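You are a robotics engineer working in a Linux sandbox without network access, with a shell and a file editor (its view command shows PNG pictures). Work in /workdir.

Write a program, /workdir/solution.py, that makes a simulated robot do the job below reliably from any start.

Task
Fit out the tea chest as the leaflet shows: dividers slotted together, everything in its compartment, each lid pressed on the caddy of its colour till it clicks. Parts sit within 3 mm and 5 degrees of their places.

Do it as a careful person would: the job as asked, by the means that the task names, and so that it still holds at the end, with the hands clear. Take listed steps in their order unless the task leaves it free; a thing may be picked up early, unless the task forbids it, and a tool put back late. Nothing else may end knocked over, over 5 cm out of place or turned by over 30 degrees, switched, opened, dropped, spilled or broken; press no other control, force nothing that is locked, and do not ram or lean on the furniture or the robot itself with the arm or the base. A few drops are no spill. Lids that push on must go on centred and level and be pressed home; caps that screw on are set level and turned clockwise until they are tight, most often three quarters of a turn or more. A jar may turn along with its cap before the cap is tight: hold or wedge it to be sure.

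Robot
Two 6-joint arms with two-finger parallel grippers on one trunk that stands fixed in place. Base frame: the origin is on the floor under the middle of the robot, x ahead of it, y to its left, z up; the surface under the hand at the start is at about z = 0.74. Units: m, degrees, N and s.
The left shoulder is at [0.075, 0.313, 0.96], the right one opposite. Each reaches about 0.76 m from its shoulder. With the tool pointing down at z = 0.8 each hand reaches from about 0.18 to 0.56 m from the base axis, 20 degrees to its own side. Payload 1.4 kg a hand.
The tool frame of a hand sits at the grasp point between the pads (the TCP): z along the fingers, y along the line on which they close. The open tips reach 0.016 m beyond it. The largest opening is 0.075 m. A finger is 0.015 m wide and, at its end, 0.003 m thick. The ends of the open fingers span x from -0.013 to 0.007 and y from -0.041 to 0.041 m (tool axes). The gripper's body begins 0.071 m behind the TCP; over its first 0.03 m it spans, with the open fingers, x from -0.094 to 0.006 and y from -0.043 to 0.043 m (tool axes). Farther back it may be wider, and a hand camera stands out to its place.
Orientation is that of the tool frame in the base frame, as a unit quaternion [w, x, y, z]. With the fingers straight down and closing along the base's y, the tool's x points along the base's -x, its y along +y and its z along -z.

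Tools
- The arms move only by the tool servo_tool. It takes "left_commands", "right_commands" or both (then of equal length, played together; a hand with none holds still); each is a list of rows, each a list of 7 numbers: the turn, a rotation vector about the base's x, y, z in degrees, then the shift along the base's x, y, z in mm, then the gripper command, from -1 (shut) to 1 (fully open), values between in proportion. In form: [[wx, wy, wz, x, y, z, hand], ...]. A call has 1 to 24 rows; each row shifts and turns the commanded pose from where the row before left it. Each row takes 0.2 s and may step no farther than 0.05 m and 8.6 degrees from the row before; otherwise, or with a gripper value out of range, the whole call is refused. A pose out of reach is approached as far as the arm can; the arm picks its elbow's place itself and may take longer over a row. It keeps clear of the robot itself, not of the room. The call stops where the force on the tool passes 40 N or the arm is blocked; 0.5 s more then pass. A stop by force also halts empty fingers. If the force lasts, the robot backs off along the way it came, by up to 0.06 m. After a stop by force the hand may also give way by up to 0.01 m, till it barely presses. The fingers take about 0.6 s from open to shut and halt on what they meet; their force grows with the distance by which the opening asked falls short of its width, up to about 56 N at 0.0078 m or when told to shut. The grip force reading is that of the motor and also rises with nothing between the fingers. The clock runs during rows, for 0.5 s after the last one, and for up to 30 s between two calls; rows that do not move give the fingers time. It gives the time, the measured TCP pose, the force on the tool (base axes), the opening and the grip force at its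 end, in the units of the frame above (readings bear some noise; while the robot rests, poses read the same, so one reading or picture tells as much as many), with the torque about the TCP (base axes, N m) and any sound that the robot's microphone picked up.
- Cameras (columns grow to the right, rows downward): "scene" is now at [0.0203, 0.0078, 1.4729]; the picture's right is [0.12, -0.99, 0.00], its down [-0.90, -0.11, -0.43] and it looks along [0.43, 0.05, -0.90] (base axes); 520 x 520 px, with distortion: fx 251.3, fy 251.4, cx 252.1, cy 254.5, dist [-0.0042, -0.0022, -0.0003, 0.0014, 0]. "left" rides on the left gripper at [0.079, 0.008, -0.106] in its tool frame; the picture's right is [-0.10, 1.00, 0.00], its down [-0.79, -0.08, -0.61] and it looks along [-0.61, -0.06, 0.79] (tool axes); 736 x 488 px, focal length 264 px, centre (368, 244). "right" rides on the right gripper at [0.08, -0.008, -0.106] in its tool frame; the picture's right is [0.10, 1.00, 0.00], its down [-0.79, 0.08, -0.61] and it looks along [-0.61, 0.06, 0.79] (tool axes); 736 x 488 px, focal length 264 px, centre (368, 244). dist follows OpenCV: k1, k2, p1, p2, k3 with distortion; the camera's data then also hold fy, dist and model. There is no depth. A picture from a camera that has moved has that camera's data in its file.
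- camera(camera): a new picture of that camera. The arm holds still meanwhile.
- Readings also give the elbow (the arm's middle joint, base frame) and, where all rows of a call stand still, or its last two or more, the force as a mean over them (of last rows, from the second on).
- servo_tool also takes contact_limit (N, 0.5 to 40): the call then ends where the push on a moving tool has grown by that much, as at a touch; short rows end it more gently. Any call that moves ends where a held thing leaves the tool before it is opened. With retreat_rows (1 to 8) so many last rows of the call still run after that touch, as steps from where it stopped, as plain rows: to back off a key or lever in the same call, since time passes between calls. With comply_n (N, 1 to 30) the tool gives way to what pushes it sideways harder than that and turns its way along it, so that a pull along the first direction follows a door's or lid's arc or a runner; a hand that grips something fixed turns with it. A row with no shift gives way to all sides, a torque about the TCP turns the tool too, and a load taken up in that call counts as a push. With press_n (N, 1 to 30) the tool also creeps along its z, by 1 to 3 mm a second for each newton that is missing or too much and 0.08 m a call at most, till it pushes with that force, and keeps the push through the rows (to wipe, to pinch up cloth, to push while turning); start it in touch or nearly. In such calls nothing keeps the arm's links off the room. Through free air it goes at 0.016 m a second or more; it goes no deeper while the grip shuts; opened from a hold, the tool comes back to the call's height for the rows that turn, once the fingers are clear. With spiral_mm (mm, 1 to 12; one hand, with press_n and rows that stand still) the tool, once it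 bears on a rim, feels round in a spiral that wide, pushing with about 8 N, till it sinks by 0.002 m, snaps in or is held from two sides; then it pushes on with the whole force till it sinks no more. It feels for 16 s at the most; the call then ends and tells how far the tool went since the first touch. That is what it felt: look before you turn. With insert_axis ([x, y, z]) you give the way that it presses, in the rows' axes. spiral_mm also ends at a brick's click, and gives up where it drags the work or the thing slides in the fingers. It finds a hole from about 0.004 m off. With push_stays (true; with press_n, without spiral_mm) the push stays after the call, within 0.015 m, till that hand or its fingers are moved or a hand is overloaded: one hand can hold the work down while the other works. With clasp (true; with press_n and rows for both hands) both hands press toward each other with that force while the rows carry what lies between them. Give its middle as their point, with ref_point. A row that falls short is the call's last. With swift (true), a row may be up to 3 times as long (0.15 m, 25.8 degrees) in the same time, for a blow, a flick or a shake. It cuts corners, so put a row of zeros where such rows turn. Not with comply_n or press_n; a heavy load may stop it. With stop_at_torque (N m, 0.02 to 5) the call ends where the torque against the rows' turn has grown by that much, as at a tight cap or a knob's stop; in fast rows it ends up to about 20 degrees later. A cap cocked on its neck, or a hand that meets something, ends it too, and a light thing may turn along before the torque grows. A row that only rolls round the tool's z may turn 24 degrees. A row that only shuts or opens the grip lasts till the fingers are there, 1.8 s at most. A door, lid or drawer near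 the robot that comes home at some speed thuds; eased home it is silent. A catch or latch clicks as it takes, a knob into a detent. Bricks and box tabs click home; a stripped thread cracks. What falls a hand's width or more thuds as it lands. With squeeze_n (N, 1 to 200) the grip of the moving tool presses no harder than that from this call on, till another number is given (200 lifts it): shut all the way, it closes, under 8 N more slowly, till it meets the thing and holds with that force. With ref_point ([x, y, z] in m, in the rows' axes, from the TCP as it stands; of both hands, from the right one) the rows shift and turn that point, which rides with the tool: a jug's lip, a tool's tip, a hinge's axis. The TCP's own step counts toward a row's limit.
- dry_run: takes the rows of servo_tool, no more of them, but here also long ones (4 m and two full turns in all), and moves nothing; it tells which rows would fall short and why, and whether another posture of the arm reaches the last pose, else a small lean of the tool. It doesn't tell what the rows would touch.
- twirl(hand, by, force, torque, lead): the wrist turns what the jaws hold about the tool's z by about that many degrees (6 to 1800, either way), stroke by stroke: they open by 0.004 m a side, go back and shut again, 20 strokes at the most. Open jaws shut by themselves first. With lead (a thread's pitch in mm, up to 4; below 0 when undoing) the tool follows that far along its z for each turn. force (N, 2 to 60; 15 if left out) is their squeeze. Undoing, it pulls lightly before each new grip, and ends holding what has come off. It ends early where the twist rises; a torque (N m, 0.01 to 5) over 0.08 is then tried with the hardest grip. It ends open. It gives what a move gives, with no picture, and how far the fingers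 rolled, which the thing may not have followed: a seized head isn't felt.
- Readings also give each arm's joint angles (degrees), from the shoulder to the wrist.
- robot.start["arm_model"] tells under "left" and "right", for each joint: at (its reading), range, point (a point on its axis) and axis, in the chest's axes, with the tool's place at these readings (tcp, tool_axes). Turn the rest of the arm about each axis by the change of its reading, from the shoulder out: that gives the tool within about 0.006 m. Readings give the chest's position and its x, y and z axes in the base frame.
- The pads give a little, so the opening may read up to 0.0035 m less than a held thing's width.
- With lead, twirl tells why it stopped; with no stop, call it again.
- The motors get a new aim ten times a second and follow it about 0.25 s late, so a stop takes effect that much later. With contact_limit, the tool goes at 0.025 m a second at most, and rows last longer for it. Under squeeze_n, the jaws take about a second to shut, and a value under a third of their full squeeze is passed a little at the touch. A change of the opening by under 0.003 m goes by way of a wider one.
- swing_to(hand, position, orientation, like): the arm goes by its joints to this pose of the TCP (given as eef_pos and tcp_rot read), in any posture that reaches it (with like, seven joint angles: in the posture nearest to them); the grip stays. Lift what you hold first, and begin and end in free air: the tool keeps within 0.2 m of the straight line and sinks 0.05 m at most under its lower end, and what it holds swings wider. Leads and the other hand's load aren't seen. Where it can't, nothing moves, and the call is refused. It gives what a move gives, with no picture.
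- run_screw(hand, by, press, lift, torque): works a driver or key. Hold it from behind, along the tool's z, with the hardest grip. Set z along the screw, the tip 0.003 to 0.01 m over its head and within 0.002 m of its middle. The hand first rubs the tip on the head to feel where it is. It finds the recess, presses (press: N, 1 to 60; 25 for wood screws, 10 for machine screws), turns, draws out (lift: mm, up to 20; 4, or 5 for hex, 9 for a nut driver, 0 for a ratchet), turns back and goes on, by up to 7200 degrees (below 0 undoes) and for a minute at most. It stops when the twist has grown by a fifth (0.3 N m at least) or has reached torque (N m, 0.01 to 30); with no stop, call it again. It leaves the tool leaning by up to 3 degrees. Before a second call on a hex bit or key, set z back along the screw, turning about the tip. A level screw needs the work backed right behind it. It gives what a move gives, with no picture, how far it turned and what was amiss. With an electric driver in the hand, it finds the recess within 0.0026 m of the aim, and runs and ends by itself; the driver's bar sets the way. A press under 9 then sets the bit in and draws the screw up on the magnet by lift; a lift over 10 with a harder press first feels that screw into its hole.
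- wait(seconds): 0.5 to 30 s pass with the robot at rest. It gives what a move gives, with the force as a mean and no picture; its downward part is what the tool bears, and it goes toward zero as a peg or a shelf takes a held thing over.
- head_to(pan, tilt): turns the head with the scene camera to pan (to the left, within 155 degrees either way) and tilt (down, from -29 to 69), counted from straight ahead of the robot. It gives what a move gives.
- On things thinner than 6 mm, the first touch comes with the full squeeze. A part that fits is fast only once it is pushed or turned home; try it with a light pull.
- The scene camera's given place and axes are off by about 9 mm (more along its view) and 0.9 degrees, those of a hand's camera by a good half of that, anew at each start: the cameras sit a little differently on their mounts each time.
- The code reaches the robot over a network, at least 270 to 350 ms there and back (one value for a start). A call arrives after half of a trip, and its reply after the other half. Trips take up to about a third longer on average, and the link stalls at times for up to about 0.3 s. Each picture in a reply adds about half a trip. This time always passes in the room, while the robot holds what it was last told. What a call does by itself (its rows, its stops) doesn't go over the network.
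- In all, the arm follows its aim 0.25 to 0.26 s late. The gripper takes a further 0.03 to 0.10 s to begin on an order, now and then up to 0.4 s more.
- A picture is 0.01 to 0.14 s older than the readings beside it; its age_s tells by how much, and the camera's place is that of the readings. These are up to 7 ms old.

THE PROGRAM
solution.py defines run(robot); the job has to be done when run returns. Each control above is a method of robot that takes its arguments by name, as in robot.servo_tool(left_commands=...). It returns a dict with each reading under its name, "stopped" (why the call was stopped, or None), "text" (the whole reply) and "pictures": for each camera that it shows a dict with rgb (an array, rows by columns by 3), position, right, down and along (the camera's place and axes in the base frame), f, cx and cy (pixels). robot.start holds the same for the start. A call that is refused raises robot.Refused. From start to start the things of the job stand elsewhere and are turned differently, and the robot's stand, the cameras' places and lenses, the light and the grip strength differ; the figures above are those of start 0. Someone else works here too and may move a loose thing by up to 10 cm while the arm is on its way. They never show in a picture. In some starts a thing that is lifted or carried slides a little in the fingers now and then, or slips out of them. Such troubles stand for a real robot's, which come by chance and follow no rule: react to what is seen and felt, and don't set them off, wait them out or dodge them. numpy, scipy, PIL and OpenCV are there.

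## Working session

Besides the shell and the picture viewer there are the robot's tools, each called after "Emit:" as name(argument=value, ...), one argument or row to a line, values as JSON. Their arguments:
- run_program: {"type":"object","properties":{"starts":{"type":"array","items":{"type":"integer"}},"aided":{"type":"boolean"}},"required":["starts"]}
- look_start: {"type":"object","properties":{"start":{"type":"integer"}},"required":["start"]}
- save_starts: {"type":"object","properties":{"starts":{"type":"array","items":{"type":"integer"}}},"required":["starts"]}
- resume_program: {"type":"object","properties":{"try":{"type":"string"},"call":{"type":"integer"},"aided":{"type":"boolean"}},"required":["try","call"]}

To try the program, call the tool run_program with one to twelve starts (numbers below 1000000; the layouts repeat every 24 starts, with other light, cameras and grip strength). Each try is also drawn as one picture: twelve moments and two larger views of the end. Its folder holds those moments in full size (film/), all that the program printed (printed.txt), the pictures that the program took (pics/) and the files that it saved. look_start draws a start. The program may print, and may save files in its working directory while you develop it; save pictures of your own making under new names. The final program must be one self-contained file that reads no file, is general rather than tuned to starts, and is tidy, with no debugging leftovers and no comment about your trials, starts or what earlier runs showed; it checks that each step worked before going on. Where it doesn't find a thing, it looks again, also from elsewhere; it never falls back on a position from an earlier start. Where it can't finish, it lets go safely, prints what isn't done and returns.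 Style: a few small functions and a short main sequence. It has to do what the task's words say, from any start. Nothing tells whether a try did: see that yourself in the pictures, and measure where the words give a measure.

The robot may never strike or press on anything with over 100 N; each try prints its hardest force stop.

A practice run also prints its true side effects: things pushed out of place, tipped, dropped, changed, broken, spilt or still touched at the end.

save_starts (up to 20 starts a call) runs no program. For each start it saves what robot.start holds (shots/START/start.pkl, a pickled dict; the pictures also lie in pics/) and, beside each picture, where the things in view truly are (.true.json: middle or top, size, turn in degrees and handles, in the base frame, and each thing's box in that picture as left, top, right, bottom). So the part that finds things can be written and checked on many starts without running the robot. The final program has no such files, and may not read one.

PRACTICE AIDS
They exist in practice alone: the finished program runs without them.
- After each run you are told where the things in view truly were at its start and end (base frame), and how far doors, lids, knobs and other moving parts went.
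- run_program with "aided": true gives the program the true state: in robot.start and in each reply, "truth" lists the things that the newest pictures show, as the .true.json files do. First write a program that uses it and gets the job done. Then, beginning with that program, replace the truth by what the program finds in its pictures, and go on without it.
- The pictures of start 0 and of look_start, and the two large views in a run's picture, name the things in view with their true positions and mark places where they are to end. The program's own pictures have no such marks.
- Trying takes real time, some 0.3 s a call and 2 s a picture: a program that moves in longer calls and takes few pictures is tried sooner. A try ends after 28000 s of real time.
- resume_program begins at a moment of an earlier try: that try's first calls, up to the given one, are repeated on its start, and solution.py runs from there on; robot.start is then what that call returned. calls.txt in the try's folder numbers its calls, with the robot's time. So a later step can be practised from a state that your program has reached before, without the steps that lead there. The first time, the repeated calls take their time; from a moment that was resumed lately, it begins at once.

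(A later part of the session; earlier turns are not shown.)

```bash
cd /workdir; cat src/i_skills.py
```

```text
# ---------------------------------------------------------------- taking and placing

def take(bench, arm, plan):
    """Looks at the thing from above and from close by, and grips it."""
    thing = plan.thing
    arm.set_grip(FULL_OPENING)
    arm.travel(arm.raised(plan.taking(arm)[2], CRUISE))
    bench.sight(arm, thing, 8, 4)
    cost, way, grasp = plan.taking(arm)
    LOG('take', thing, arm.name, cost, 'tilt', 180 - lean_of(grasp), 180 - lean_of(way), 'at', untwist(thing.pose))
    if np.isinf(cost):
        raise Setback(f"the {arm.name} hand cannot get at the {thing}")
    thing.pose = grasp @ inv(way)
    arm.tried.append(grasp)
    opening = thing.size[Y] + bench.gap_at(thing.pose)
    tips = apply(grasp, finger_sections(opening)[:, 0].reshape(-1, 3))[:, Z].min()
    above = shift(z=2 * thing.middle()[Z, 3] - thing.bottom(thing.pose) + 9 - tips)
    arm.set_grip(opening)
    if norm(step_between(arm.tool, grasp)[3:]) > 15:
        arm.travel(above @ grasp)
    else:
        arm.slide(above @ grasp)
    bench.sight(arm, thing, 3, 2)
    grasp = thing.pose @ way
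    arm.settle(above @ grasp, bench.gap_at(thing.pose) / 7, 5)
    arm.slide(grasp, 8)
    arm.settle(grasp, 1.5, 3)
    if norm(place_of(grasp) - place_of(arm.tool)) > 6:
        raise Setback(f"the fingers do not get round the {thing}")
    arm.grip_now(0)
    LOG('gripped', thing, arm.opening, step_between(grasp, arm.tool))
    if not thing.size[Y] * .93 - 1.8 < arm.opening < thing.size[Y] + 2.5:
        arm.grip_now(opening)
        raise thing.lose("was missed")
    thing.stowed, thing.taken_at = False, thing.pose
    arm.load = thing, twist(untwist(inv(arm.tool) @ grasp) * IN_PLANE) @ inv(way)


def let_go(bench, arm, stowed=False):
    """Opens the fingers as far as there is room, and draws the hand up."""
    thing, arm.load = arm.load[0], None
    thing.stowed = stowed
    arm.grip_now(thing.size[Y] + bench.gap_at(thing.pose))
    arm.rise()


def put_down(bench, arm, pose):
    """Puts the load on the table."""
    thing = arm.load[0]
    arm.tried.append(arm.holding(pose))
    for _ in range(3):
        arm.travel(arm.holding(shift(z=25) @ pose))
        arm.settle(arm.holding(shift(z=23) @ pose), .6 if "divider" in thing.kind else 3)
        arm.lean(arm.holding(shift(z=-2.5) @ pose), 5)
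        if thing.bottom(thing.pose) < thing.bottom(pose) + 6:
            break
    let_go(bench, arm)
    thing.pose = shift(*(place_of(thing.pose) - place_of(pose))[:2]) @ pose


def rake_in(arm, start, lid):
    """Sweeps the load round the far side of a lid, which draws the lid nearer."""
    outward = unit((place_of(lid.pose) - shoulder(arm.side)) * [1, 1, 0])
    push = unit((place_of(lid.pose) - place_of(start)) * [1, 1, 0])
    arm.travel(arm.holding(shift(z=22) @ start))
    arm.settle(arm.holding(shift(z=20) @ start), 2)
    arm.slide(arm.holding(start), 8)
    arm.settle(arm.holding(start), 2, 3)
    arm.slide(arm.holding(shift(*48 * push + 8 * outward) @ start), 5)
    lid.pose = shift(*38 * push) @ lid.pose


class Placing:
    """An arm bringing its load to its seat in the chest."""

    def __init__(self, bench, arm, slot, pose):
        """Of the turns that the load may have in its place, the seat has that of the pose."""
        self.bench, self.arm, self.slot, slot.part = bench, arm, slot, arm.load[0]
        heading = heading_of(inv(bench.chest.pose @ slot.place) @ pose)
        self.heading = heading if slot.part.round else 90 * round(heading / 90)

    @property
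    def thing(self):
        return self.slot.part

    @property
    def seat(self):
        return self.bench.chest.pose @ self.slot.place @ turn(Z, self.heading)

    def at(self, offset):
        """The tool pose at which the load is off its seat by the offset."""
        return self.arm.holding(self.seat @ offset)

    def over(self, height):
        return self.at(shift(z=height))

    def offset(self):
        return inv(self.seat) @ self.thing.pose

    def heights(self):
        """How high both ends of the load's foot are over the seat."""
        return apply(self.offset(), np.outer((-.5, .5), (self.thing.size[X], 0, 0)))[:, Z]

    def approach(self):
        """Carries the load over its seat, and looks at both. Gives the picture."""
        self.arm.travel(self.arm.raised(self.over(0), CRUISE))
        view = self.bench.measure(self.arm)
        if np.isinf(tool_costs(self.bench, self.arm, self.thing, self.seat, self.over(0)[None], 1)[0]):
            raise Setback(f"the {self.thing} has shifted in the fingers")
        return view

    def watcher(self):
        """Brings the other hand's camera to where it sees the load from the side, and the chest."""
        watcher, holder = self.bench.other(self.arm), hand_solids(self.arm.tool, self.arm.opening)
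        points = np.vstack([self.thing.corners(), self.bench.chest.corners()])
        tools = vantages(watcher, self.bench.chest)
        eyes = place_of(tools @ watcher.mount)
        rays = apply(inv(self.thing.middle(self.seat @ shift(z=DEPTH))), eyes)
        merits = 400 * in_sight(watcher, tools, points).mean(1) - norm(rays) + 250 * np.minimum(abs(unit(rays)[:, Y]), .7)
        merits -= 1e3 * (distances(apply(tools, hand_points(FULL_OPENING)[::2]), holder + self.thing.solids()).min(1) < 60)
        merits -= 100 * watcher.staleness(tools)
        for joints in (self.arm.joints, self.arm.joints_for(self.over(0))[0]):
            merits -= 200 * ramp(arm_gap(watcher.side, watcher.joints_for(tools)[0], joints), ARM_GAP + 5, ARM_GAP - 30)
        best = np.argsort(-merits)[:40]
        watcher.tried.append(tools[max(best, key=lambda k: merits[k] - 400 * hidden(eyes[k], points, holder).mean())])
        watcher.set_grip(FULL_OPENING)
        watcher.travel(watcher.tried[-1])
        return watcher

    def enter(self, watcher):
        """Lines a divider up over its grooves and dips it, aiming a little aside if it is caught."""
        outward = unit(apply(inv(self.seat), shoulder(self.arm.side))[:2] * -1)
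        aim = first = outward * [-.8, 0]
        for _ in range(8):
            self.arm.slide(self.at(shift(*aim, DEPTH + 8)), 8)
            self.bench.measure(self.arm, watcher)
            LOG('hover', untwist(self.offset()), self.heights() - DEPTH)
            self.arm.settle(self.at(shift(*aim, DEPTH + 6)), .5, 9)
            LOG('aimed', untwist(inv(shift(*aim)) @ self.offset()), aim[0], aim[1], aim[1])
            self.arm.lean(self.at(shift(*aim, DEPTH - 14)), 7)
            self.bench.measure(self.arm, watcher)
            LOG('entered', untwist(self.offset()), self.heights() - DEPTH)
            if self.heights().max() < DEPTH - 6:
                return
            aim = np.clip(aim - .3 * self.offset()[:2, 3].clip(-2, 2), first - 1.2, first + 1.2)
        raise Setback(f"the {self.thing} does not find its grooves")

    def slot_in(self):
        """Enters a divider in its grooves, pushes it home, and looks at it once it is let go."""
        bench, arm, watcher = self.bench, self.arm, self.watcher()
        self.enter(watcher)
        for _ in range(3):
            arm.lean(self.over(-3), 3)
            bench.measure(arm, watcher)
            LOG('down', untwist(self.offset()), self.heights())
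            if not 3 < self.heights().max() < DEPTH - 6:
                break
        if self.heights().max() > 6:
            raise Setback(f"the {self.thing} does not go down")
        let_go(bench, arm)
        view = bench.look_at_chest(watcher)
        fit = Fit(view, self.thing.edges, self.seat, self.thing.middle(self.seat), (.5, .1, 3, .1, 2, .1),
                  bench.screens(view, self.thing))
        SHOW(view, fit, 'seated')
        self.thing.pose = fit.pose
        LOG('seated', untwist(self.offset()), self.heights(), fit.quality, fit.shown)
        if not fit.found():
            raise self.thing.lose("is not in its grooves")
        if self.heights().max() > 2.5:
            raise Setback(f"the {self.thing} has not gone home")
        self.thing.pose, self.thing.stowed = self.seat, True

    def lower_in(self):
        """Lowers a caddy, a jar or the carton into its compartment."""
        self.arm.slide(self.over(DEPTH + 7))
        self.bench.measure(self.arm)
        self.arm.settle(self.over(DEPTH + 4))
        self.arm.lean(self.over(DEPTH - 20), 4)
        if self.heights().mean() > DEPTH - 11:
            raise Setback(f"the {self.thing} has caught on an edge")

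    def press_on(self, view):
        """Sets a lid on its caddy, and presses it till it clicks."""
        bench, arm, caddy = self.bench, self.arm, self.bench.part("caddy", self.thing.colour)

        def on_caddy(height):
            return self.at(shift(*place_of(inv(self.seat) @ caddy.pose)[:2], height))

        bench.check(view, caddy)
        arm.slide(on_caddy(18))
        bench.measure(arm)
        arm.settle(on_caddy(14), .5)
        TRUTH('over', bench, self.thing)
        arm.clicked = False
        with contextlib.suppress(Setback):
            arm.lean(on_caddy(1), 2)
            LOG('on caddy', untwist(self.offset()))
            TRUTH('on', bench, self.thing)
            for force in (6, 12, 17, 22):
                if not arm.clicked:
                    arm.press(force)
                    LOG('pressed', untwist(self.offset()))
        if not (arm.clicked and arm.load):
            raise Setback(f"the {self.thing} has not clicked")
        bench.join(self.slot, arm)
        arm.press(2)
        bench.measure_standing(arm)

    def set_down(self):
        """Centres the load just over its seat, lets it go, and looks where it has come to rest."""
        bench, arm = self.bench, self.arm
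        arm.slide(self.over(4), 8)
        if self.heights().mean() < 18:
            with contextlib.suppress(Setback):
                bench.look_at_chest(arm)
                arm.settle(self.over(3), .5)
        LOG('release', arm.load and untwist(self.offset()))
        if not arm.load or self.heights().mean() > 8:
            raise Setback(f"the {self.thing} has not come down to its seat")
        let_go(bench, arm, stowed=True)
        self.thing.pose = self.seat @ shift(*self.offset()[:2, 3])
        if not bench.check(bench.look_at_chest(arm), self.thing):
            bench.review()
```

```bash
cd /workdir; cat src/z_main.py; cat zdev.py
```

```text
# ---------------------------------------------------------------- the job

def easiest(bench, goals):
    """The arm and the plan that bring one of the things to its goal most easily, or None."""
    plans = [Plan(bench, thing, goal) for thing, goal in goals.items()]
    options = [(plan.taking(arm)[0], arm, plan) for plan in plans for arm in bench.arms]
    LOG('PLAN', [(str(plan.thing), arm.name, round(float(cost), 1)) for cost, arm, plan in options])
    options = [option for option in options if np.isfinite(option[0])]
    return min(options, key=lambda option: option[0])[1:] if options else None


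def rakes_for(bench, lid):
    """The loose things that may serve to rake in a lid that is far off, each with its start."""
    arm = min(bench.arms, key=lambda arm: norm(shoulder(arm.side) - place_of(lid.pose)))
    if norm((shoulder(arm.side) - place_of(lid.pose))[:2]) < FAR_OFF:
        return {}
    return {part: rake_start(bench, arm, part, lid) for part in bench.parts
            if part.kind in ("jar", "caddy") and part.pose is not None and not part.stowed}


def choose(bench, slot):
    """The arm and the plan for the slot's part, or for a rake if that is a lid out of reach."""
    parts = [slot.part] if slot.filled() else [part for part in bench.parts if slot.suits(part) and not part.stowed]
    for part in parts:
        if part.pose is None and (part.searches < 2 or all(twin.pose is None for twin in parts)):
            bench.search(part)
    parts = [part for part in parts if part.pose is not None]
    choice = easiest(bench, {part: bench.chest.pose @ slot.place for part in parts})
    if not choice and slot.kind == "lid":
        choice = easiest(bench, rakes_for(bench, parts[0]))
    if choice:
        return choice
    slot.blocked = parts[0].searches > 1 or slot.filled()
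    if not slot.blocked:
        parts[0].pose = None
    raise Setback(f"the {parts[0]} is out of reach")


def stow(bench, arm, slot, pose):
    """Brings the arm's load from above into its slot."""
    placing = Placing(bench, arm, slot, pose)
    view = placing.approach()
    if "divider" in slot.kind:
        return placing.slot_in()
    placing.press_on(view) if slot.kind == "lid" else placing.lower_in()
    placing.set_down()


def amend(bench, arm, slot):
    """Centres a part that stands in its compartment, and that the arm has gripped there."""
    placing = Placing(bench, arm, slot, arm.load[0].pose)
    slot.tolerance += .2
    bench.measure_standing(arm)
    placing.set_down()


def advance(bench, slot):
    """Brings the slot's part one step on: nearer, to a stop on the table, into the chest, or to rights."""
    for arm in bench.arms:
        arm.rise()
    if bench.chest_lost:
        bench.search_chest()
    arm, amending = next((arm for arm in bench.arms if arm.load), None), slot.filled()
    if arm and not slot.suits(arm.load[0]):
        return put_down(bench, arm, arm.load[0].taken_at)
    arm, plan = (arm, Plan(bench, arm.load[0], bench.chest.pose @ slot.place)) if arm else choose(bench, slot)
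    bench.other(arm).park()
    if not arm.load:
        take(bench, arm, plan)
    if amending:
        return amend(bench, arm, slot)
    pose, final = plan.destination(arm)
    LOG('destination', final, untwist(pose), 'tilt', 180 - lean_of(arm.holding(pose)), 'margin', arm.joints_for(arm.holding(pose))[1])
    if not final:
        put_down(bench, arm, pose)
    elif slot.suits(plan.thing):
        stow(bench, arm, slot, pose)
    else:
        rake_in(arm, pose, bench.part("lid", slot.colour))


def attempt(step, *arguments):
    """Takes a step, and tells whether it went through."""
    try:
        step(*arguments)
    except Setback as setback:
        LOG('SETBACK', setback)
        print(f"Setback: {setback}.")
        return False
    return True


def fill(bench, slot):
    """Works on a slot till its part sits well, or it is time to give up. Tells whether it does."""
    slot.blocked = False
    for arm in bench.arms:
        arm.tried = []
    for _ in range(min(10, slot.steps_left)):
        slot.steps_left -= 1
        attempt(advance, bench, slot)
        if slot.done(bench.chest) or slot.blocked or not bench.ready(slot):
            break
    LOG('DONE' if slot.done(bench.chest) else 'FAILED', slot, 26 - slot.steps_left, slot.filled() and slot.miss(bench.chest))
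    return slot.done(bench.chest)


def withdraw(bench):
    """Puts back what a hand still holds, and takes the hands away."""
    for arm in sorted(bench.arms, key=lambda arm: arm.load is not None):
        if arm.load:
            put_down(bench, arm, arm.load[0].taken_at)
        arm.rise()
        arm.park()


def persist(step, *arguments):
    return any(attempt(step, *arguments) for _ in range(3))


def fill_all(bench):
    """Fills the slots in the leaflet's order. One that fails has its turn again after the next success."""
    failed = []
    while waiting := [slot for slot in bench.slots
                      if slot not in failed and bench.ready(slot) and not slot.done(bench.chest)]:
        failed = [] if fill(bench, waiting[0]) else failed + waiting[:1]
        if failed and not persist(withdraw, bench):
            return


def fit_out(bench):
    """Fills the slots, looks the whole over, and mends what is amiss."""
    for _ in range(3):
        fill_all(bench)
        if any(arm.load for arm in bench.arms):
            return
        persist(bench.review)
        for slot in bench.slots:
            slot.tolerance = max(slot.tolerance, 2.5)
        if all(slot.done(bench.chest) for slot in bench.slots):
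            return


def run(robot):
    bench = Bench(robot)
    if persist(bench.get_to_know):
        fit_out(bench)
    persist(withdraw, bench)
    for slot in bench.slots:
        if not slot.done(bench.chest):
            print(f"Not done: the {slot}.")


import pickle, time, traceback
_out = open('out.txt', 'w'); _clock = [0, 0, 0]; _last = [None, None]
np.set_printoptions(precision=2, suppress=True, linewidth=200)
def LOG(*a):
    print('[%d p%d t%d]' % tuple(_clock), *['%.2f' % x if isinstance(x, float) else x for x in a], file=_out, flush=True)
class Recorder:
    def __init__(s, robot):
        s._r = robot; s.start = robot.start; s.Refused = robot.Refused; s.f = open('log.pkl', 'wb'); s.put('start', {}, robot.start)
    def put(s, name, kw, r):
        r = dict(r)
        if r.get('pictures'): r['pictures'] = {c: {k: v for k, v in p.items() if k != 'rgb' or name == 'start'} for c, p in r['pictures'].items()}
        pickle.dump((name, kw, r), s.f); s.f.flush()
    def __getattr__(s, name):
        def call(**kw):
            r = getattr(s._r, name)(**kw); _last[0] = r; _clock[0] += 1; _clock[1] += name == 'camera'; _clock[2] = r.get('clock', _clock[2]); s.put(name, kw, r)
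            if name != 'camera':
                extra = [l for l in r['text'].split('\n') if not l.startswith(('clock', 'left_', 'right_', 'chest ', 'head ', 'left joints', 'right joints', 'stops so far'))]
                if extra: LOG('TEXT', *extra)
            return r
        return call
_run = run
def run(robot):
    t, c = time.time(), time.process_time(); _last[1] = robot.start
    try: _run(Recorder(robot))
    except Exception: LOG(traceback.format_exc()); print(traceback.format_exc()[-300:])
    LOG('real', time.time() - t, 'cpu', time.process_time() - c)
_shown = [None, 0]
def SHOW(view, fit, text):
    if _shown[0] is not view: _shown[:] = [view, 0, view.rgb[:, :, ::-1].copy()]
    im = _shown[2]; _shown[1] += 1
    if hasattr(fit, 'debug'):
        px, n, fo, w, sh, miss = fit.debug
        for u, ww, s, m in zip(px + view.centre, w, sh, miss):
            if s: cv2.circle(im, tuple(np.round(u * 8).astype(int).tolist()), 5, (0, 255, 0) if ww > 0 and abs(m) < .8 else (255, 0, 255), -1, cv2.LINE_AA, 3)
    cv2.putText(im, 'p%d %s q%.2f' % (_clock[1], text, fit.quality), (3, 15 * _shown[1]), 0, .5, (0, 255, 255))
    cv2.imwrite('f%03d.jpg' % _clock[1], im)

def TRUTH(tag, bench, thing):
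    rel = untwist(inv(bench.chest.pose) @ thing.pose)
    T = [t for t in (_last[0].get('truth') or []) if t['name'].startswith({'amber': 'honey', 'white': 'creamer', 'wood': 'long'}.get(thing.colour, thing.colour)) or t['name'] == 'long divider']
    LOG('TRUTH', tag, thing, rel, [(t['name'], t['centre'], t['yaw'], t['tilt']) for t in T])
def MODE(slots):
    return slots
_withdraw = withdraw
def withdraw(bench):
    _withdraw(bench)
    for s in bench.slots:
        if s.filled(): LOG('FINAL', s, untwist(inv(bench.chest.pose @ s.place) @ s.part.pose))
```

```bash
cd /workdir; cat src/c_vision.py
```

```text
# ---------------------------------------------------------------- vision

class Thing:
    def __init__(self, kind, colour, pose=None):
        self.kind, self.colour, self.pose = kind, colour, pose
        self.stowed, self.last_seen, self.searches, self.taken_at = False, None, 0, None
        self.size, self.round = np.array(KINDS[kind][1], float), KINDS[kind][2]

    def __str__(self):
        return f"{self.colour} {self.kind}"

    def lose(self, reason):
        """Notes that the thing has to be looked for. Returns the setback that this is."""
        if self.pose is not None:
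            self.last_seen, self.searches = place_of(self.middle()), 0
        self.pose, self.stowed = None, False
        return Setback(f"the {self} {reason}")

    def edges(self, eye):
        return KINDS[self.kind][0](eye, self.colour)

    def middle(self, pose=None):
        return (self.pose if pose is None else pose) @ shift(z=self.size[Z] / 2)

    def corners(self, pose=None):
        """The corners of the box around it, and the middles of the box's long edges."""
        return apply(self.pose if pose is None else pose, np.transpose(grid((-.5, 0, .5), (-.5, .5), (0, 1))) * self.size)

    def bottom(self, pose):
        """The height of its lowest point."""
        half, up = self.size / 2, abs(pose[Z, :3])
        depth = half[Z] * up[Z] + half[X] * norm(up[:2]) if self.round else half @ up
        return self.middle(pose)[Z, 3] - depth

    def solids(self, pose=None):
        """The boxes or cylinders it is made of: middle pose, half size, whether round."""
        middle = self.middle(pose)
        if self.kind != "chest":
            return [(middle, self.size / 2, self.round)]
        walls = [((x, 0, 0), (5.5, 149, 22.5)) for x in (-59.5, 59.5)]
        walls += [((0, y, 0), (65, 5.5, 22.5)) for y in (-143.5, 143.5)]
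        return [(middle @ shift(*at), np.array(half), False) for at, half in walls]


def hidden(eye, points, solids):
    """Which points one of the solids hides from the eye; one that holds the eye does not."""
    if not solids:
        return np.zeros(len(points), bool)
    middles, halves, is_round = map(np.array, zip(*solids))
    local = apply(inv(middles), eye[None])[:, 0]
    inward = inv(middles @ turn(Z, is_round * np.degrees(np.arctan2(local[:, Y], local[:, X]))))
    origin = np.moveaxis(apply(inward, points), -1, 0)
    ray = np.moveaxis(apply(inward, eye[None]), -1, 0) - origin + 1e-6
    centre, half = -origin / ray, halves.T[..., None] / abs(ray)
    first, last = (centre - half).max(0), (centre + half).min(0)
    return ((np.maximum(first, 1.5 / norm(points - eye)) < last) & (last < 1)).any(0)


def ramp(values, low, high):
    return np.clip((values - low) / (high - low), 0, 1)


def alignment(edges, normals):
    """How well samples of an edge map run across the normals, from -1 to 1."""
    x, y = np.moveaxis(normals, -1, 0)
    return (edges[..., 0] * (x * x - y * y) + edges[..., 1] * 2 * x * y) / (x * x + y * y + 1e-6)


class View:
    """A picture with its camera's pose; colours are counted relative to the table's white."""

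    def __init__(self, picture, pose, white):
        self.pose, self.focal = pose, picture["f"]
        self.centre = np.array([picture["cx"], picture["cy"]]) - .5
        self.rgb, self.white = picture["rgb"], white
        self.covered = np.zeros(self.rgb.shape[:2], np.uint8)
        self.maps, self.sketches = None, {}

    def patch(self, pixels=((0, 0), (9999, 9999)), margin=0):
        """The part of the picture around the pixels. Only a patch keeps maps, which are large."""
        if self.maps is not None:
            return self
        size = np.array(self.covered.shape[::-1])
        left, top = corner = np.clip(np.min(pixels, 0) - margin, 0, size - 8).astype(int)
        right, bottom = np.clip(np.max(pixels, 0) + margin, corner + 8, size).astype(int)
        patch = copy.copy(self)
        patch.rgb, patch.covered = self.rgb[top:bottom, left:right], self.covered[top:bottom, left:right]
        patch.centre, patch.maps = self.centre - corner, {}
        return patch

    def sketch(self, name):
        """A small blurred copy of the named map."""
        if not self.sketches:
            patch = self.patch()
            self.sketches = {key: patch.map(key, 3)[::4, ::4].copy() for key in (*COLOURS, "edges", "curls", "blank")}
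        return self.sketches[name]

    def glimpse(self, name, points):
        return self.sample(self.sketch(name), self.project(points) / 4)

    def white_discs(self, middles, radius):
        """How much each of the points looks like the middle of a level white disc."""
        rims = self.project(CIRCLE[::5] * radius, shift(*middles.T))
        normals = (np.roll(rims, 1, 1) - np.roll(rims, -1, 1))[..., ::-1] * np.float32([1, -1])
        return alignment(self.sample(self.sketch("edges"), rims / 4), normals).mean(1) * self.glimpse("blank", middles)

    def project(self, points, poses=np.eye(4)):
        """The pixels of the points, which are given in the frame of a pose or of each of many."""
        seen = (inv(self.pose) @ poses).astype(np.float32)
        x, y, z = np.moveaxis(seen[..., :3, :3] @ np.float32(points).T + seen[..., :3, 3:], -2, 0)
        scale = self.focal / np.maximum(z, 1)
        return np.stack([np.clip(along * scale + np.float32(centre), -2000, 3000)
                         for along, centre in zip((x, y), self.centre)], -1)

    @staticmethod
    def sample(image, pixels, outside=0.):
        where = pixels.reshape(-1, pixels.shape[-2], 2).astype(np.float32)
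        values = cv2.remap(image, where, None, cv2.INTER_LINEAR, borderValue=(outside,) * 4)
        return values.reshape(pixels.shape[:-1] + image.shape[2:])

    def shows(self, pixels):
        return self.sample(self.covered, pixels, 255) == 0

    def cover(self, tool, opening, margin=5):
        """Marks the pixels that the camera's own hand takes up."""
        sections = finger_sections(opening)
        parts = [finger[k:k + 2].reshape(-1, 3) for finger in sections for k in range(len(FINGER) - 1)]
        parts.append(np.transpose(grid((-94, 6), (-44, 44), (-63, -125))))
        mask = np.zeros(self.covered.shape, np.uint8)
        for corners in parts:
            pixels = np.round(self.project(corners, tool)).astype(np.int32)
            cv2.fillConvexPoly(mask, cv2.convexHull(pixels), 255)
        self.covered = cv2.dilate(mask, np.ones((margin, margin), np.uint8))

    def uncovered(self):
        view = copy.copy(self)
        view.covered = np.zeros_like(self.covered)
        return view

    def map(self, name, blur=0):
        """How much each pixel has the named colour, or else the picture's edges, curls or blanks."""
        if (name, blur) not in self.maps:
            if blur:
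                result = cv2.GaussianBlur(self.map(name), (0, 0), blur)
            else:
                result = self.colour_map(*COLOURS[name]) if name in COLOURS else getattr(self, name)()
                result[self.covered > 0] *= name == "smooth"
            self.maps[name, blur] = result
        return self.maps[name, blur]

    def smooth(self):
        return cv2.GaussianBlur(self.rgb / np.float32(self.white), (0, 0), .7)

    def edges(self):
        """The direction of each pixel's edge, as the cosine and sine of twice its angle."""
        smooth = np.log(cv2.GaussianBlur(self.map("smooth"), (0, 0), .6) + .06)
        gx, gy = (cv2.Sobel(smooth, -1, *order, scale=1 / 8) for order in ((1, 0), (0, 1)))
        xx, yy, xy = (cv2.transform(a * b, np.ones((1, 3))) for a, b in ((gx, gx), (gy, gy), (gx, gy)))
        return np.dstack([xx - yy, 2 * xy]) / (xx + yy + 6e-4)[..., None]

    def curls(self):
        """Where white things have edges that run in many directions."""
        busy = cv2.GaussianBlur(norm(self.map("edges")), (0, 0), 6) - norm(self.map("edges", 6))
        return 3 * busy * self.map("white", 6) ** 2

    def blank(self):
        """Where white things have no edges."""
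        return self.map("white") * (1 - norm(self.map("edges")))

    def colour_map(self, hue, spread, saturation, brightness):
        if "hue" not in self.maps:
            red, green, blue = cv2.split(np.log(self.map("smooth") + .04))
            strength, angle = cv2.cartToPolar(red - (green + blue) / 2, (green - blue) * .866)
            self.maps["hue"] = np.degrees(angle), strength, np.exp(cv2.max(red, cv2.max(green, blue))) - .04
        angle, strength, value = self.maps["hue"]
        off = np.abs(angle - hue % 360)
        result = ramp(np.minimum(off, 360 - off), 2 * spread, spread)
        for measure, (low, high) in ((strength, saturation), (value, brightness)):
            result *= ramp(measure, low - .2 * abs(low), low + .2 * abs(low)) * ramp(measure, 1.2 * high, .8 * high)
        return result


class Outline:
    """The edge samples of a shape at a pose, without those that solids hide from the camera."""

    def __init__(self, view, edges_of, pose, solids=()):
        eye = apply(inv(pose), place_of(view.pose))
        points, along, outward, colours = np.split(np.vstack(edges_of(eye)), [3, 6, 9], 1)
        across = unit(np.cross(along, points - eye))
        across *= np.where(np.sum(across * outward, 1) < 0, -1, 1)[:, None]
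        keep = ~hidden(place_of(view.pose), apply(pose, points), solids)
        keep &= norm(np.cross(along, unit(points - eye))) > .25
        self.total, self.points, self.colours = len(points), points[keep], colours[keep, 0]
        self.across = (across * norm(points - eye)[:, None] / view.focal)[keep]

    def thin(self, count):
        step = len(self.points) // count + 1
        self.points, self.colours, self.across = self.points[::step], self.colours[::step], self.across[::step]
        self.total /= step

    def groups(self):
        return [(name, self.colours == k) for k, name in enumerate(COLOURS) if k in self.colours]

    def rough_score(self, view, poses, blur):
        """How well the blurred picture bears out each of many poses."""
        inner, outer = (view.project(self.points + side * blur * self.across, poses)
                        for side in (-1, 1))
        score = alignment(view.sample(view.map("edges", blur * .6), (inner + outer) / 2), outer - inner).sum(-1)
        for colour, group in self.groups():
            image = view.map(colour, blur * .6)
            contrast = view.sample(image, inner[:, group]) - view.sample(image, outer[:, group])
            score += contrast.sum(-1) * (.3 if colour in ("white", "grey", "dark") else 1.5)
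        return score / self.total

    def match(self, view, pose, reach):
        """Looks across each sample for an edge. Gives its normal, offset, weight and colour."""
        pixels = view.project(self.points, pose)
        normals = unit(view.project(self.points + self.across, pose) - pixels)
        offsets = np.arange(-reach - 1, reach + 1.1, .5)
        track = pixels[:, None] + normals[:, None] * offsets[:, None]
        aside = normals[:, None, ::-1] * [-1.2, 1.2]
        strips = np.array([view.sample(view.map("smooth"), track + k * aside) for k in (-1, 0, 1)])
        profile = strips.mean(0)
        slope = norm(profile[:, 2:] - profile[:, :-2])
        slant = norm(strips[2] - strips[0])[:, 2:-2] / 2.4
        left, here, right = slope[:, :-2], slope[:, 1:-1], slope[:, 2:]
        strength = here / (profile[:, 2:-2].mean(-1) + .15)
        merit = (here >= left) * (here > right) * (here > 2 * slant) * ramp(strength, .012, .03)
        merit *= strength / (strength + .1) * np.exp(-.5 * (offsets[2:-2] / reach) ** 2)
        tint = np.full(len(pixels), np.nan)
        for colour, group in self.groups():
            inner, outer = (view.sample(view.map(colour), track[group, 2:-2] + k * normals[group, None])
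                            for k in (-2, 2))
            merit[group] *= .6 / reach + np.clip(inner - outer, 0, 1)
            tint[group] = inner[:, inner.shape[1] // 2]
        at = np.arange(len(pixels)), merit.argmax(1)
        bulge = np.maximum(2 * here[at] - left[at] - right[at], 1e-6)
        offset = offsets[2:-2][at[1]] + .25 * (right[at] - left[at]) / bulge
        clear = view.shows(track)
        middle = len(offsets) // 2
        shown = clear[:, middle - 4:middle + 5].all(1)
        weight = shown * clear[at[0], at[1] + 2] * (merit[at] > 0) * np.maximum(ramp(strength[at], 0, .08), .3)
        if reach > 4:
            weight *= np.where(np.isnan(tint), .1, ramp(merit[at], 0, .3))
        return pixels, normals, np.where(weight > 0, offset, 0), weight, shown, tint


class Fit:
    """Fits a shape's edges to a picture.

    The shape may shift and turn about the pivot by about the given spread: six numbers, or
    the spread that an earlier fit has left.
    The result has the pose, the share of the samples that show, the share of these that
    lie on an edge (support) and have their colour (tint), and the remaining spread.
    """

    def __init__(self, view, edges_of, start, pivot, spread, solids=()):
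        self.edges_of, self.solids = edges_of, solids
        self.pivot, self.lever = pivot, inv(pivot) @ start
        self.prior = np.diag(spread) if np.ndim(spread) == 1 else spread
        self.pose, self.offset, self.spread = start, np.zeros(6), self.prior
        self.shown = self.support = self.tint = self.quality = 0.
        outline = Outline(view, edges_of, start, solids)
        if len(outline.points) < 8:
            return
        pixels = view.project(outline.points, start)
        swing = view.project(outline.points, self.pose_at(self.prior)) - pixels
        swing = np.median(norm(swing), 1).max()
        self.view = view.patch(pixels, 25 + 2.5 * swing)
        self.search(outline, swing)
        for reach in (20, 14, 8, 4, 3, 2, 2):
            if reach <= max(4, min(1.5 * swing, np.linalg.eigvalsh(np.cov(pixels.T))[0] ** .5 / 2)):
                self.refine(reach)

    def pose_at(self, offsets):
        return self.pivot @ twist(offsets) @ self.lever

    def found(self):
        """Whether the shape shows where it was expected to be."""
        return self.shown > .1 and self.support > np.interp(self.tint, (.05, .2, .6), (.7, .48, .4))

    def search(self, outline, swing):
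        outline.thin(70)
        random, best = np.random.default_rng(0), np.zeros((1, 6))
        for count, width in ((800, 1.2), (350, .3), (200, .12)):
            offsets = best[np.arange(count) % len(best)] + random.normal(size=(count, 6)) @ self.prior * width
            offsets = np.vstack([best, offsets])
            blur = 6 if swing * width > 18 else 3 if swing * width > 5 else 1.5
            score = outline.rough_score(self.view, self.pose_at(offsets), blur)
            best = offsets[np.argsort(.004 * norm(offsets @ inv(self.prior)) ** 2 - score)[:10]]
        self.offset, self.pose = best[0], self.pose_at(best[0])

    def refine(self, reach):
        outline = Outline(self.view, self.edges_of, self.pose, self.solids)
        if len(outline.points) < 8:
            return
        pixels, normals, found, weight, shown, tint = outline.match(self.view, self.pose, reach)
        stiffness = inv(self.prior.T @ self.prior)
        for _ in range(4):
            poses = self.pose_at(self.offset + .1 * np.eye(7, 6))
            moved = np.sum((self.view.project(outline.points, poses) - pixels) * normals, -1)
            miss, slopes = found - moved[6], (moved[:6] - moved[6]) / .1
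            trust = weight / (1 + (miss / (reach * .2)) ** 2) / (reach * .3) ** 2
            information = (slopes * trust) @ slopes.T + stiffness
            pull = slopes @ (trust * miss) - stiffness @ self.offset
            self.offset = self.offset + np.linalg.solve(information, pull)
        self.pose = self.pose_at(self.offset)
        self.spread = np.linalg.cholesky(inv(information) + np.diag([.1] * 3 + [.01] * 3)).T
        self.shown = shown.sum() / outline.total
        self.support = np.sum((weight > 0) & (abs(miss) < .8)) / max(shown.sum(), 12)
        tint = tint[shown & ~np.isnan(tint)]
        self.tint = tint.sum() / max(len(tint), 4)
        self.quality = self.support * (.3 + .7 * ramp(self.tint, .1, .6))
        self.debug = (pixels - self.view.centre, normals, found, weight, shown, miss)
```

```bash
cd /workdir; cat src/e_survey.py src/f_detect.py
```

```text
# ---------------------------------------------------------------- getting to know the place

def find_chest(robot):
    """The chest, roughly, as the scene camera sees it."""
    picture = robot.camera(camera="scene")["pictures"]["scene"]
    view = View(picture, camera_pose(picture), white_of(picture["rgb"])).patch()
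    chest = Thing("chest", "brown")
    fits = [Fit(view, chest.edges, start, start, (60, 60, 8, 1, 1, 5))
            for start in shift(*grid((430, 570), (-150, 0, 150)), TABLE)]
    best = max(fits, key=lambda fit: fit.quality)
    LOG('scene chest', untwist(best.pose), best.quality)
    if best.quality < .4:
        raise Setback("the chest is not to be seen")
    chest.pose = shift(*best.pose[:2, 3], TABLE) @ turn(Z, heading_of(best.pose))
    return chest


def vantages(arm, chest, lowest=CRUISE + 10):
    """Many tool poses that the arm reaches, well above the table and short of the leaflet."""
    bearing, out, height, aim, tilt, roll = RANDOM.uniform(
        (-75, 200, lowest + 15, -100, -20, -15), (40, 600, 1030, 100, 50, 15), (6000, 6)).T
    tools = (shift(*shoulder(arm.side)[:2], height) @ turn(Z, arm.side * bearing) @ shift(x=out)
             @ pointing(aim, tilt) @ turn(X, roll))
    tools = tools[arm.joints_for(tools)[1] > 6]
    points = apply(tools, hand_points(FULL_OPENING)[::3])
    middle = place_of(chest.pose)
    return tools[(points[..., Z].min(1) > lowest) & (points[..., X].min(1) > 150)
                 & (points[..., X].max(1) < middle[X] + 130)
                 & (abs(points[..., Y] - middle[Y]).max(1) < 530)
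                 & ((points[..., Y] * arm.side).min(1) > -150)]


def in_sight(arm, tools, points, margin=15):
    """For each tool pose, which points the open hand's camera would show."""
    picture = arm.robot.start["pictures"][arm.name]
    view = View(picture, np.eye(4), 1.)
    view.cover(inv(arm.mount), FULL_OPENING, 2 * margin)
    view.covered[:margin] = view.covered[:, :margin] = view.covered[:, -margin:] = 255
    return view.shows(view.project(points, inv(tools @ arm.mount)))


def find_fingers(arm, view):
    """Sets the camera's place on the hand by the look of the fingers."""
    start = view.pose @ inv(arm.given_mount)
    fit = Fit(view.uncovered(), lambda eye: finger_edges(arm.opening), start, view.pose, (5, 5, 6, .4, .4, .4))
    LOG('fingers', arm.name, fit.offset, fit.support)
    return fit.support, inv(fit.pose) @ view.pose


def adjust(arms, chest, sightings):
    """Finds the arms' errors and the chest's pose that best explain where it was seen."""
    size = len(ERROR_SPREAD)
    first = np.array([*chest.pose[:2, 3], heading_of(chest.pose)])

    def unpack(values):
        x, y, heading = first + values[-3:]
        return values[:-3].reshape(-1, size), shift(x, y, TABLE) @ turn(Z, heading)

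    def misses(values):
        errors, pose = unpack(values)
        result = [(errors / ERROR_SPREAD).ravel(), values[-3:] / [30, 30, 5]]
        for arm, error in zip(arms, errors):
            if sightings[arm]:
                joints, seen = map(np.array, zip(*sightings[arm]))
                miss = untwist(inv(arm.tool_at(joints, error)) @ pose @ inv(arm.mount @ seen))
                miss = miss / [1.5, 1.5, 1.5, .3, .3, .3]
                result.append((miss / (1 + (miss / 3) ** 2) ** .25).ravel())
        return np.concatenate(result)

    solution = least_squares(misses, np.concatenate([arm.error for arm in arms] + [np.zeros(3)]))
    errors, chest.pose = unpack(solution.x)
    for arm, error in zip(arms, errors):
        arm.error = error
    return np.sqrt(np.mean(solution.fun[2 * size + 3:] ** 2))


def calibrate(arms, chest):
    """Shows each hand's camera the chest from several postures. Returns the pictures."""
    sightings, views = {arm: [] for arm in arms}, []
    corners = np.transpose(grid((-65, 0, 65), (-149, -75, 0, 75, 149), (0, 45)))
    for arm in arms:
        visited, mounts = [], []
        while len(sightings[arm]) < 6 and len(visited) < 10:
            tools = vantages(arm, chest, CRUISE + (10 if len(sightings[arm]) > 1 else 40))
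            shown = in_sight(arm, tools, apply(chest.pose, corners), 25).mean(1)
            distance = norm(place_of(tools @ arm.mount) - place_of(chest.pose))
            joints = arm.joints_for(tools)[0]
            novelty = np.min([norm((joints - other) * [2, 2, 2, 1.5, 1, .5])
                              for other in visited or [joints]], 0)
            choice = np.argmax(np.minimum(novelty, 110) + 500 * shown - np.maximum(distance, 300) * .8)
            visited.append(joints[choice])
            arm.travel(tools[choice])
            view = arm.look()
            mounts.append(find_fingers(arm, view))
            arm.mount = max(mounts, key=lambda mount: mount[0])[1]
            view.pose = arm.tool @ arm.mount
            view.cover(arm.tool, arm.opening)
            turns = 4.5 if len(sightings[arm]) < 2 else 2
            fit = Fit(view, chest.edges, chest.pose, view.pose, (12, 12, 12, turns, turns, turns))
            fit = Fit(view, chest.edges, fit.pose, fit.pose, (6, 6, 10, 3, 3, 3))
            views.append(view)
            if fit.quality > .7 and fit.shown > .6:
                sightings[arm].append((arm.joints, inv(view.pose) @ fit.pose))
                misfit = adjust(arms, chest, sightings)
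                LOG('calib', arm.name, shown[choice], distance[choice], fit.quality, fit.shown, 'misfit', misfit)
        LOG('error', arm.name, arm.error, place_of(arm.mount) - place_of(arm.given_mount), untwist(chest.pose))
        if len(sightings[arm]) < 4:
            raise Setback(f"the {arm.name} camera does not make out the chest")
        arm.park()
    for view in views:
        view.pose = view.arm.tool_at(view.joints) @ view.arm.mount
    return views


def survey(arms, chest, spots, views=()):
    """Takes pictures until each of the spots has been seen twice from near by."""
    def coverage(arm, tools):
        rays = place_of(tools @ arm.mount)[:, None] - spots
        steepness = unit(rays)[..., Z]
        return (in_sight(arm, tools, spots) * ramp(norm(rays), 520, 340)
                * ramp(steepness, .4, .65) * ramp(steepness, 1.02, .94))

    views = list(views)
    wanted = np.full(len(spots), 1.7)
    for view in views:
        wanted -= coverage(view.arm, view.arm.tool_at(view.joints[None]))[0]
    for arm in arms:
        own = (spots[:, Y] - chest.pose[Y, 3] / 2) * arm.side > 0
        if not own.any():
            continue
        tools = vantages(arm, chest)
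        offered = coverage(arm, tools) * own
        for _ in range(6):
            gain = np.minimum(offered, np.maximum(wanted, 0)).sum(1) - norm(arm.joints_for(tools)[0] - arm.joints) * 2e-4 * own.sum()
            choice = np.argmax(gain)
            LOG('survey', arm.name, gain[choice], np.maximum(wanted, 0)[own].sum())
            if gain[choice] < .015 * own.sum():
                break
            arm.travel(tools[choice])
            views.append(arm.look())
            wanted -= coverage(arm, tools[choice:choice + 1])[0]
            offered[norm(place_of(tools) - place_of(tools[choice])) < 50] = 0
        arm.park()
    return views


def table_spots(chest):
    x, y = grid(np.arange(-215, 300, 35), np.arange(-525, 526, 35))
    spots = np.stack([x, y, np.full(len(x), 30)], 1)
    return spots[(x < 200) | (abs(y) > 190)] + place_of(chest.pose)


# ---------------------------------------------------------------- finding things

SURE = .66


def solids_of(things, but=()):
    return [solid for thing in things if thing.pose is not None and thing not in but
            for solid in thing.solids()]


def distances(points, solids):
    """About how far each point is from the nearest of the solids; below zero inside."""
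    columns = np.ascontiguousarray(points.reshape(-1, 3).T)
    nearest = np.full(columns.shape[1], 1e3)
    for middle, half, is_round in solids:
        x, y, z = abs(middle[:3, :3].T @ (columns - middle[:3, 3:]))
        aside = np.sqrt(x * x + y * y) - half[X] if is_round else np.maximum(x - half[X], y - half[Y])
        nearest = np.minimum(nearest, np.maximum(aside, z - half[Z]))
    return nearest.reshape(points.shape[:-1])


def clearness(view, points):
    """How good a look the view has at each point."""
    rays = place_of(view.pose) - points
    return (view.shows(view.project(points)) * ramp(norm(rays), 750, 200) ** 2
            * ramp(unit(rays)[..., Z], .2, .6))


def likeness(view, thing, spots):
    """How much the view looks as if the thing stood round each of the spots."""
    top = spots + [0, 0, thing.size[Z] * .36]
    if thing.kind == "caddy":
        wall = spots + unit((place_of(view.pose) - spots) * [1, 1, 0]) * thing.size[X] / 2
        return view.glimpse(thing.colour, wall) * (.4 + 2 * view.glimpse("dark", top))
    if thing.colour == "white":
        return view.glimpse("curls", spots) + 6.5 * view.white_discs(top, thing.size[X] / 2 - 1)
    return view.glimpse(thing.colour, spots)


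def likely_spots(views, thing, floors):
    """The spots over the floors where the views agree best on the thing's looks."""
    spots = floors + [0, 0, thing.size[Z] * .6]
    votes, weights = 0, .15
    for view in views:
        weight = clearness(view, spots)
        votes, weights = votes + weight * likeness(view, thing, spots), weights + weight
    votes, best = votes / weights, []
    while votes.max() > .04 and len(best) < 60:
        best.append(spots[np.argmax(votes)])
        votes[norm((spots - best[-1]) * [1, 1, 2]) < 30] = 0
    return best


def rests(thing, toppled):
    """The attitudes in which a thing may rest, each with the height of its middle."""
    width, depth, height = thing.size
    if not toppled:
        headings = [0] if thing.round else np.arange(0, 90 if width == depth else 180, 30)
        return [(turn(Z, heading), height / 2) for heading in headings]
    lying = [(turn(Z, heading) @ turn(X, 90), depth / 2) for heading in np.arange(0, 360, 30)]
    return lying + [(turn(X, 180), height / 2)] * (thing.kind == "lid")


def in_rack(thing, pose):
    """An upright divider stands in a rack on a mat; pictures tell little of its height."""
    return "divider" in thing.kind and lean_of(pose) < 10


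def fit_thing(view, thing, pose, slack, lean, solids, heading=None, height=4):
    """Fits a thing that may have shifted by the slack and leant by the angle from the pose."""
    heading = heading or lean
    if in_rack(thing, pose):
        pose, lean, height = shift(*pose[:2, 3], TABLE + MAT) @ turn(Z, heading_of(pose)), .2, .5
    pivot = shift(*place_of(thing.middle(pose))) @ turn(Z, heading_of(pose))
    return Fit(view, thing.edges, pose, pivot, (*np.broadcast_to(slack, 2), height, lean, lean, heading), solids)


def refit(view, thing, pose, slack, solids, height=4):
    """Fits a thing anew. It counts as upright unless a lean fits clearly better."""
    leaning = fit_thing(view, thing, pose, slack, 1.5 if "divider" in thing.kind else 4, solids, height=height)
    if lean_of(pose) > 45 or "divider" in thing.kind:
        return leaning
    top = place_of(pose @ shift(z=thing.size[Z] * .75))
    level = shift(*top) @ turn(Z, heading_of(pose)) @ shift(z=-thing.size[Z] * .75)
    upright = fit_thing(view, thing, level, slack, .4, solids, 4, height)
    return max(upright, leaning, key=lambda fit: fit.quality + .06 * (fit is upright))


def best_views(views, points, solids, count=3):
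    merits = [np.mean(clearness(view, points) * ~hidden(place_of(view.pose), points, solids)) for view in views]
    return [views[k] for k in np.argsort(merits)[::-1][:count] if merits[k] > .04]


def overlaps(thing, pose, solids):
    return distances(place_of(thing.middle(pose)), solids) < min(thing.size) / 2 * (thing.kind != "lid")


def examine(views, thing, spot, toppled, solids):
    """The pose near a spot that fits the thing best, and how well the clearest views agree."""
    slack = (14 + max(thing.size[X] - 50, 0) / 3, 14)
    starts = [shift(*spot) @ shift(z=height - thing.size[Z] * .6) @ attitude @ shift(z=-thing.size[Z] / 2)
              for attitude, height in rests(thing, toppled)]
    best = None, 0
    for view in best_views(views, spot + CIRCLE[::5] * max(thing.size) * .6, solids, 2):
        patch = view.patch(view.project(spot + CIRCLE * (max(thing.size) + 25)), 30)
        fits = [fit_thing(patch, thing, start, slack, 6, solids, 12) for start in starts]
        fits = [fit for fit in fits if not overlaps(thing, fit.pose, solids)]
        for fit in sorted(fits, key=lambda fit: -fit.quality * fit.shown ** .3)[:2]:
            if fit.quality < .3:
                continue
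            checks = [refit(other, thing, fit.pose, (slack[X] - 11, 3), solids, 3)
                      for other in best_views(views, thing.corners(fit.pose), solids)]
            quality = np.average([check.quality for check in checks] + [0],
                                 weights=[check.shown for check in checks] + [.15])
            if quality > best[1]:
                best = max(checks, key=lambda check: check.quality * check.shown).pose, quality
        if best[1] > SURE:
            break
    return best


def detect(views, things, wanted, floors):
    """Looks in the views for the wanted things, large and sure ones first, and sets their poses."""
    spots, results = {}, {}

    def best_find(thing, least, toppled):
        solids = solids_of(things)
        if str(thing) not in spots:
            spots[str(thing)] = likely_spots(views, thing, floors)
        free = [spot for spot in spots[str(thing)] if distances(spot, solids) > thing.size[Z] / 5]
        best = None, least - .15 * (thing.kind == "long divider")
        for spot in free[:2 if least == SURE and toppled else 7]:
            key = str(thing), toppled, *spot
            if key not in results or results[key][1] and overlaps(thing, results[key][0], solids):
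                results[key] = examine(views, thing, spot, toppled, solids)
                LOG('examine', thing, toppled, spot, results[key][1], '' if results[key][0] is None else untwist(thing.middle(results[key][0])))
            if results[key][1] > best[1] and not overlaps(thing, results[key][0], solids):
                best = results[key]
            if best[1] > SURE:
                break
        return best

    groups = [list(group) for _, group in itertools.groupby(wanted, lambda thing: max(thing.size[X], 50))]
    for least, toppled, group in itertools.product((SURE, .54, .42), (False, True), groups):
        for _ in group:
            finds = [(thing, *best_find(thing, least, toppled)) for thing in group if thing.pose is None
                     and (not toppled or thing.size[Z] > 50 or thing.last_seen is not None)]
            finds = [find for find in finds if find[1] is not None]
            if finds:
                thing, thing.pose, _ = max(finds, key=lambda find: find[2] - .1 * (find[0].colour == "white"))


def table_floor(bounds):
    """Points on the table where a thing may lie, on a mat or not."""
    low, high = np.minimum(bounds[:, :2] + [[15, 35], [-35, -35]], 860)
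    return np.transpose(grid(np.linspace(low[X], high[X], 115), np.linspace(low[Y], high[Y], 210), [TABLE + MAT / 2]))


def chest_floors(chest):
    """Points on the chest and on the parts in it, where a dropped thing may come to lie."""
    return apply(chest.pose, np.transpose(grid(np.arange(-60, 61, 5), np.arange(-145, 146, 5), (46, 65))))


def table_bounds(views, chest):
    """The lowest and the highest corner of the room over the table, found by its pale top."""
    bounds = np.array([place_of(chest.pose)] * 2) + [[0, 0, 0], [0, 0, 1000]]
    for end, axis in itertools.product((0, 1), (X, Y)):
        out, aside = grid(np.arange(170, 800, 4), np.arange(-150, 151, 50) * (3 - 2 * axis))
        points = place_of(chest.pose) + np.outer(out * (2 * end - 1), np.eye(3)[axis]) + np.outer(aside, np.eye(3)[1 - axis])
        weights = np.array([clearness(view, points) for view in views])
        pale = np.sum(weights * [view.glimpse("white", points) for view in views], 0)
        excess = (2 * pale - weights.sum(0) - .01) / (weights.sum(0) + .01)
        bounds[end, axis] += (2 * end - 1) * (170 + 4 * np.argmax(np.cumsum(excess.reshape(-1, 7).sum(1))))
    return bounds
```

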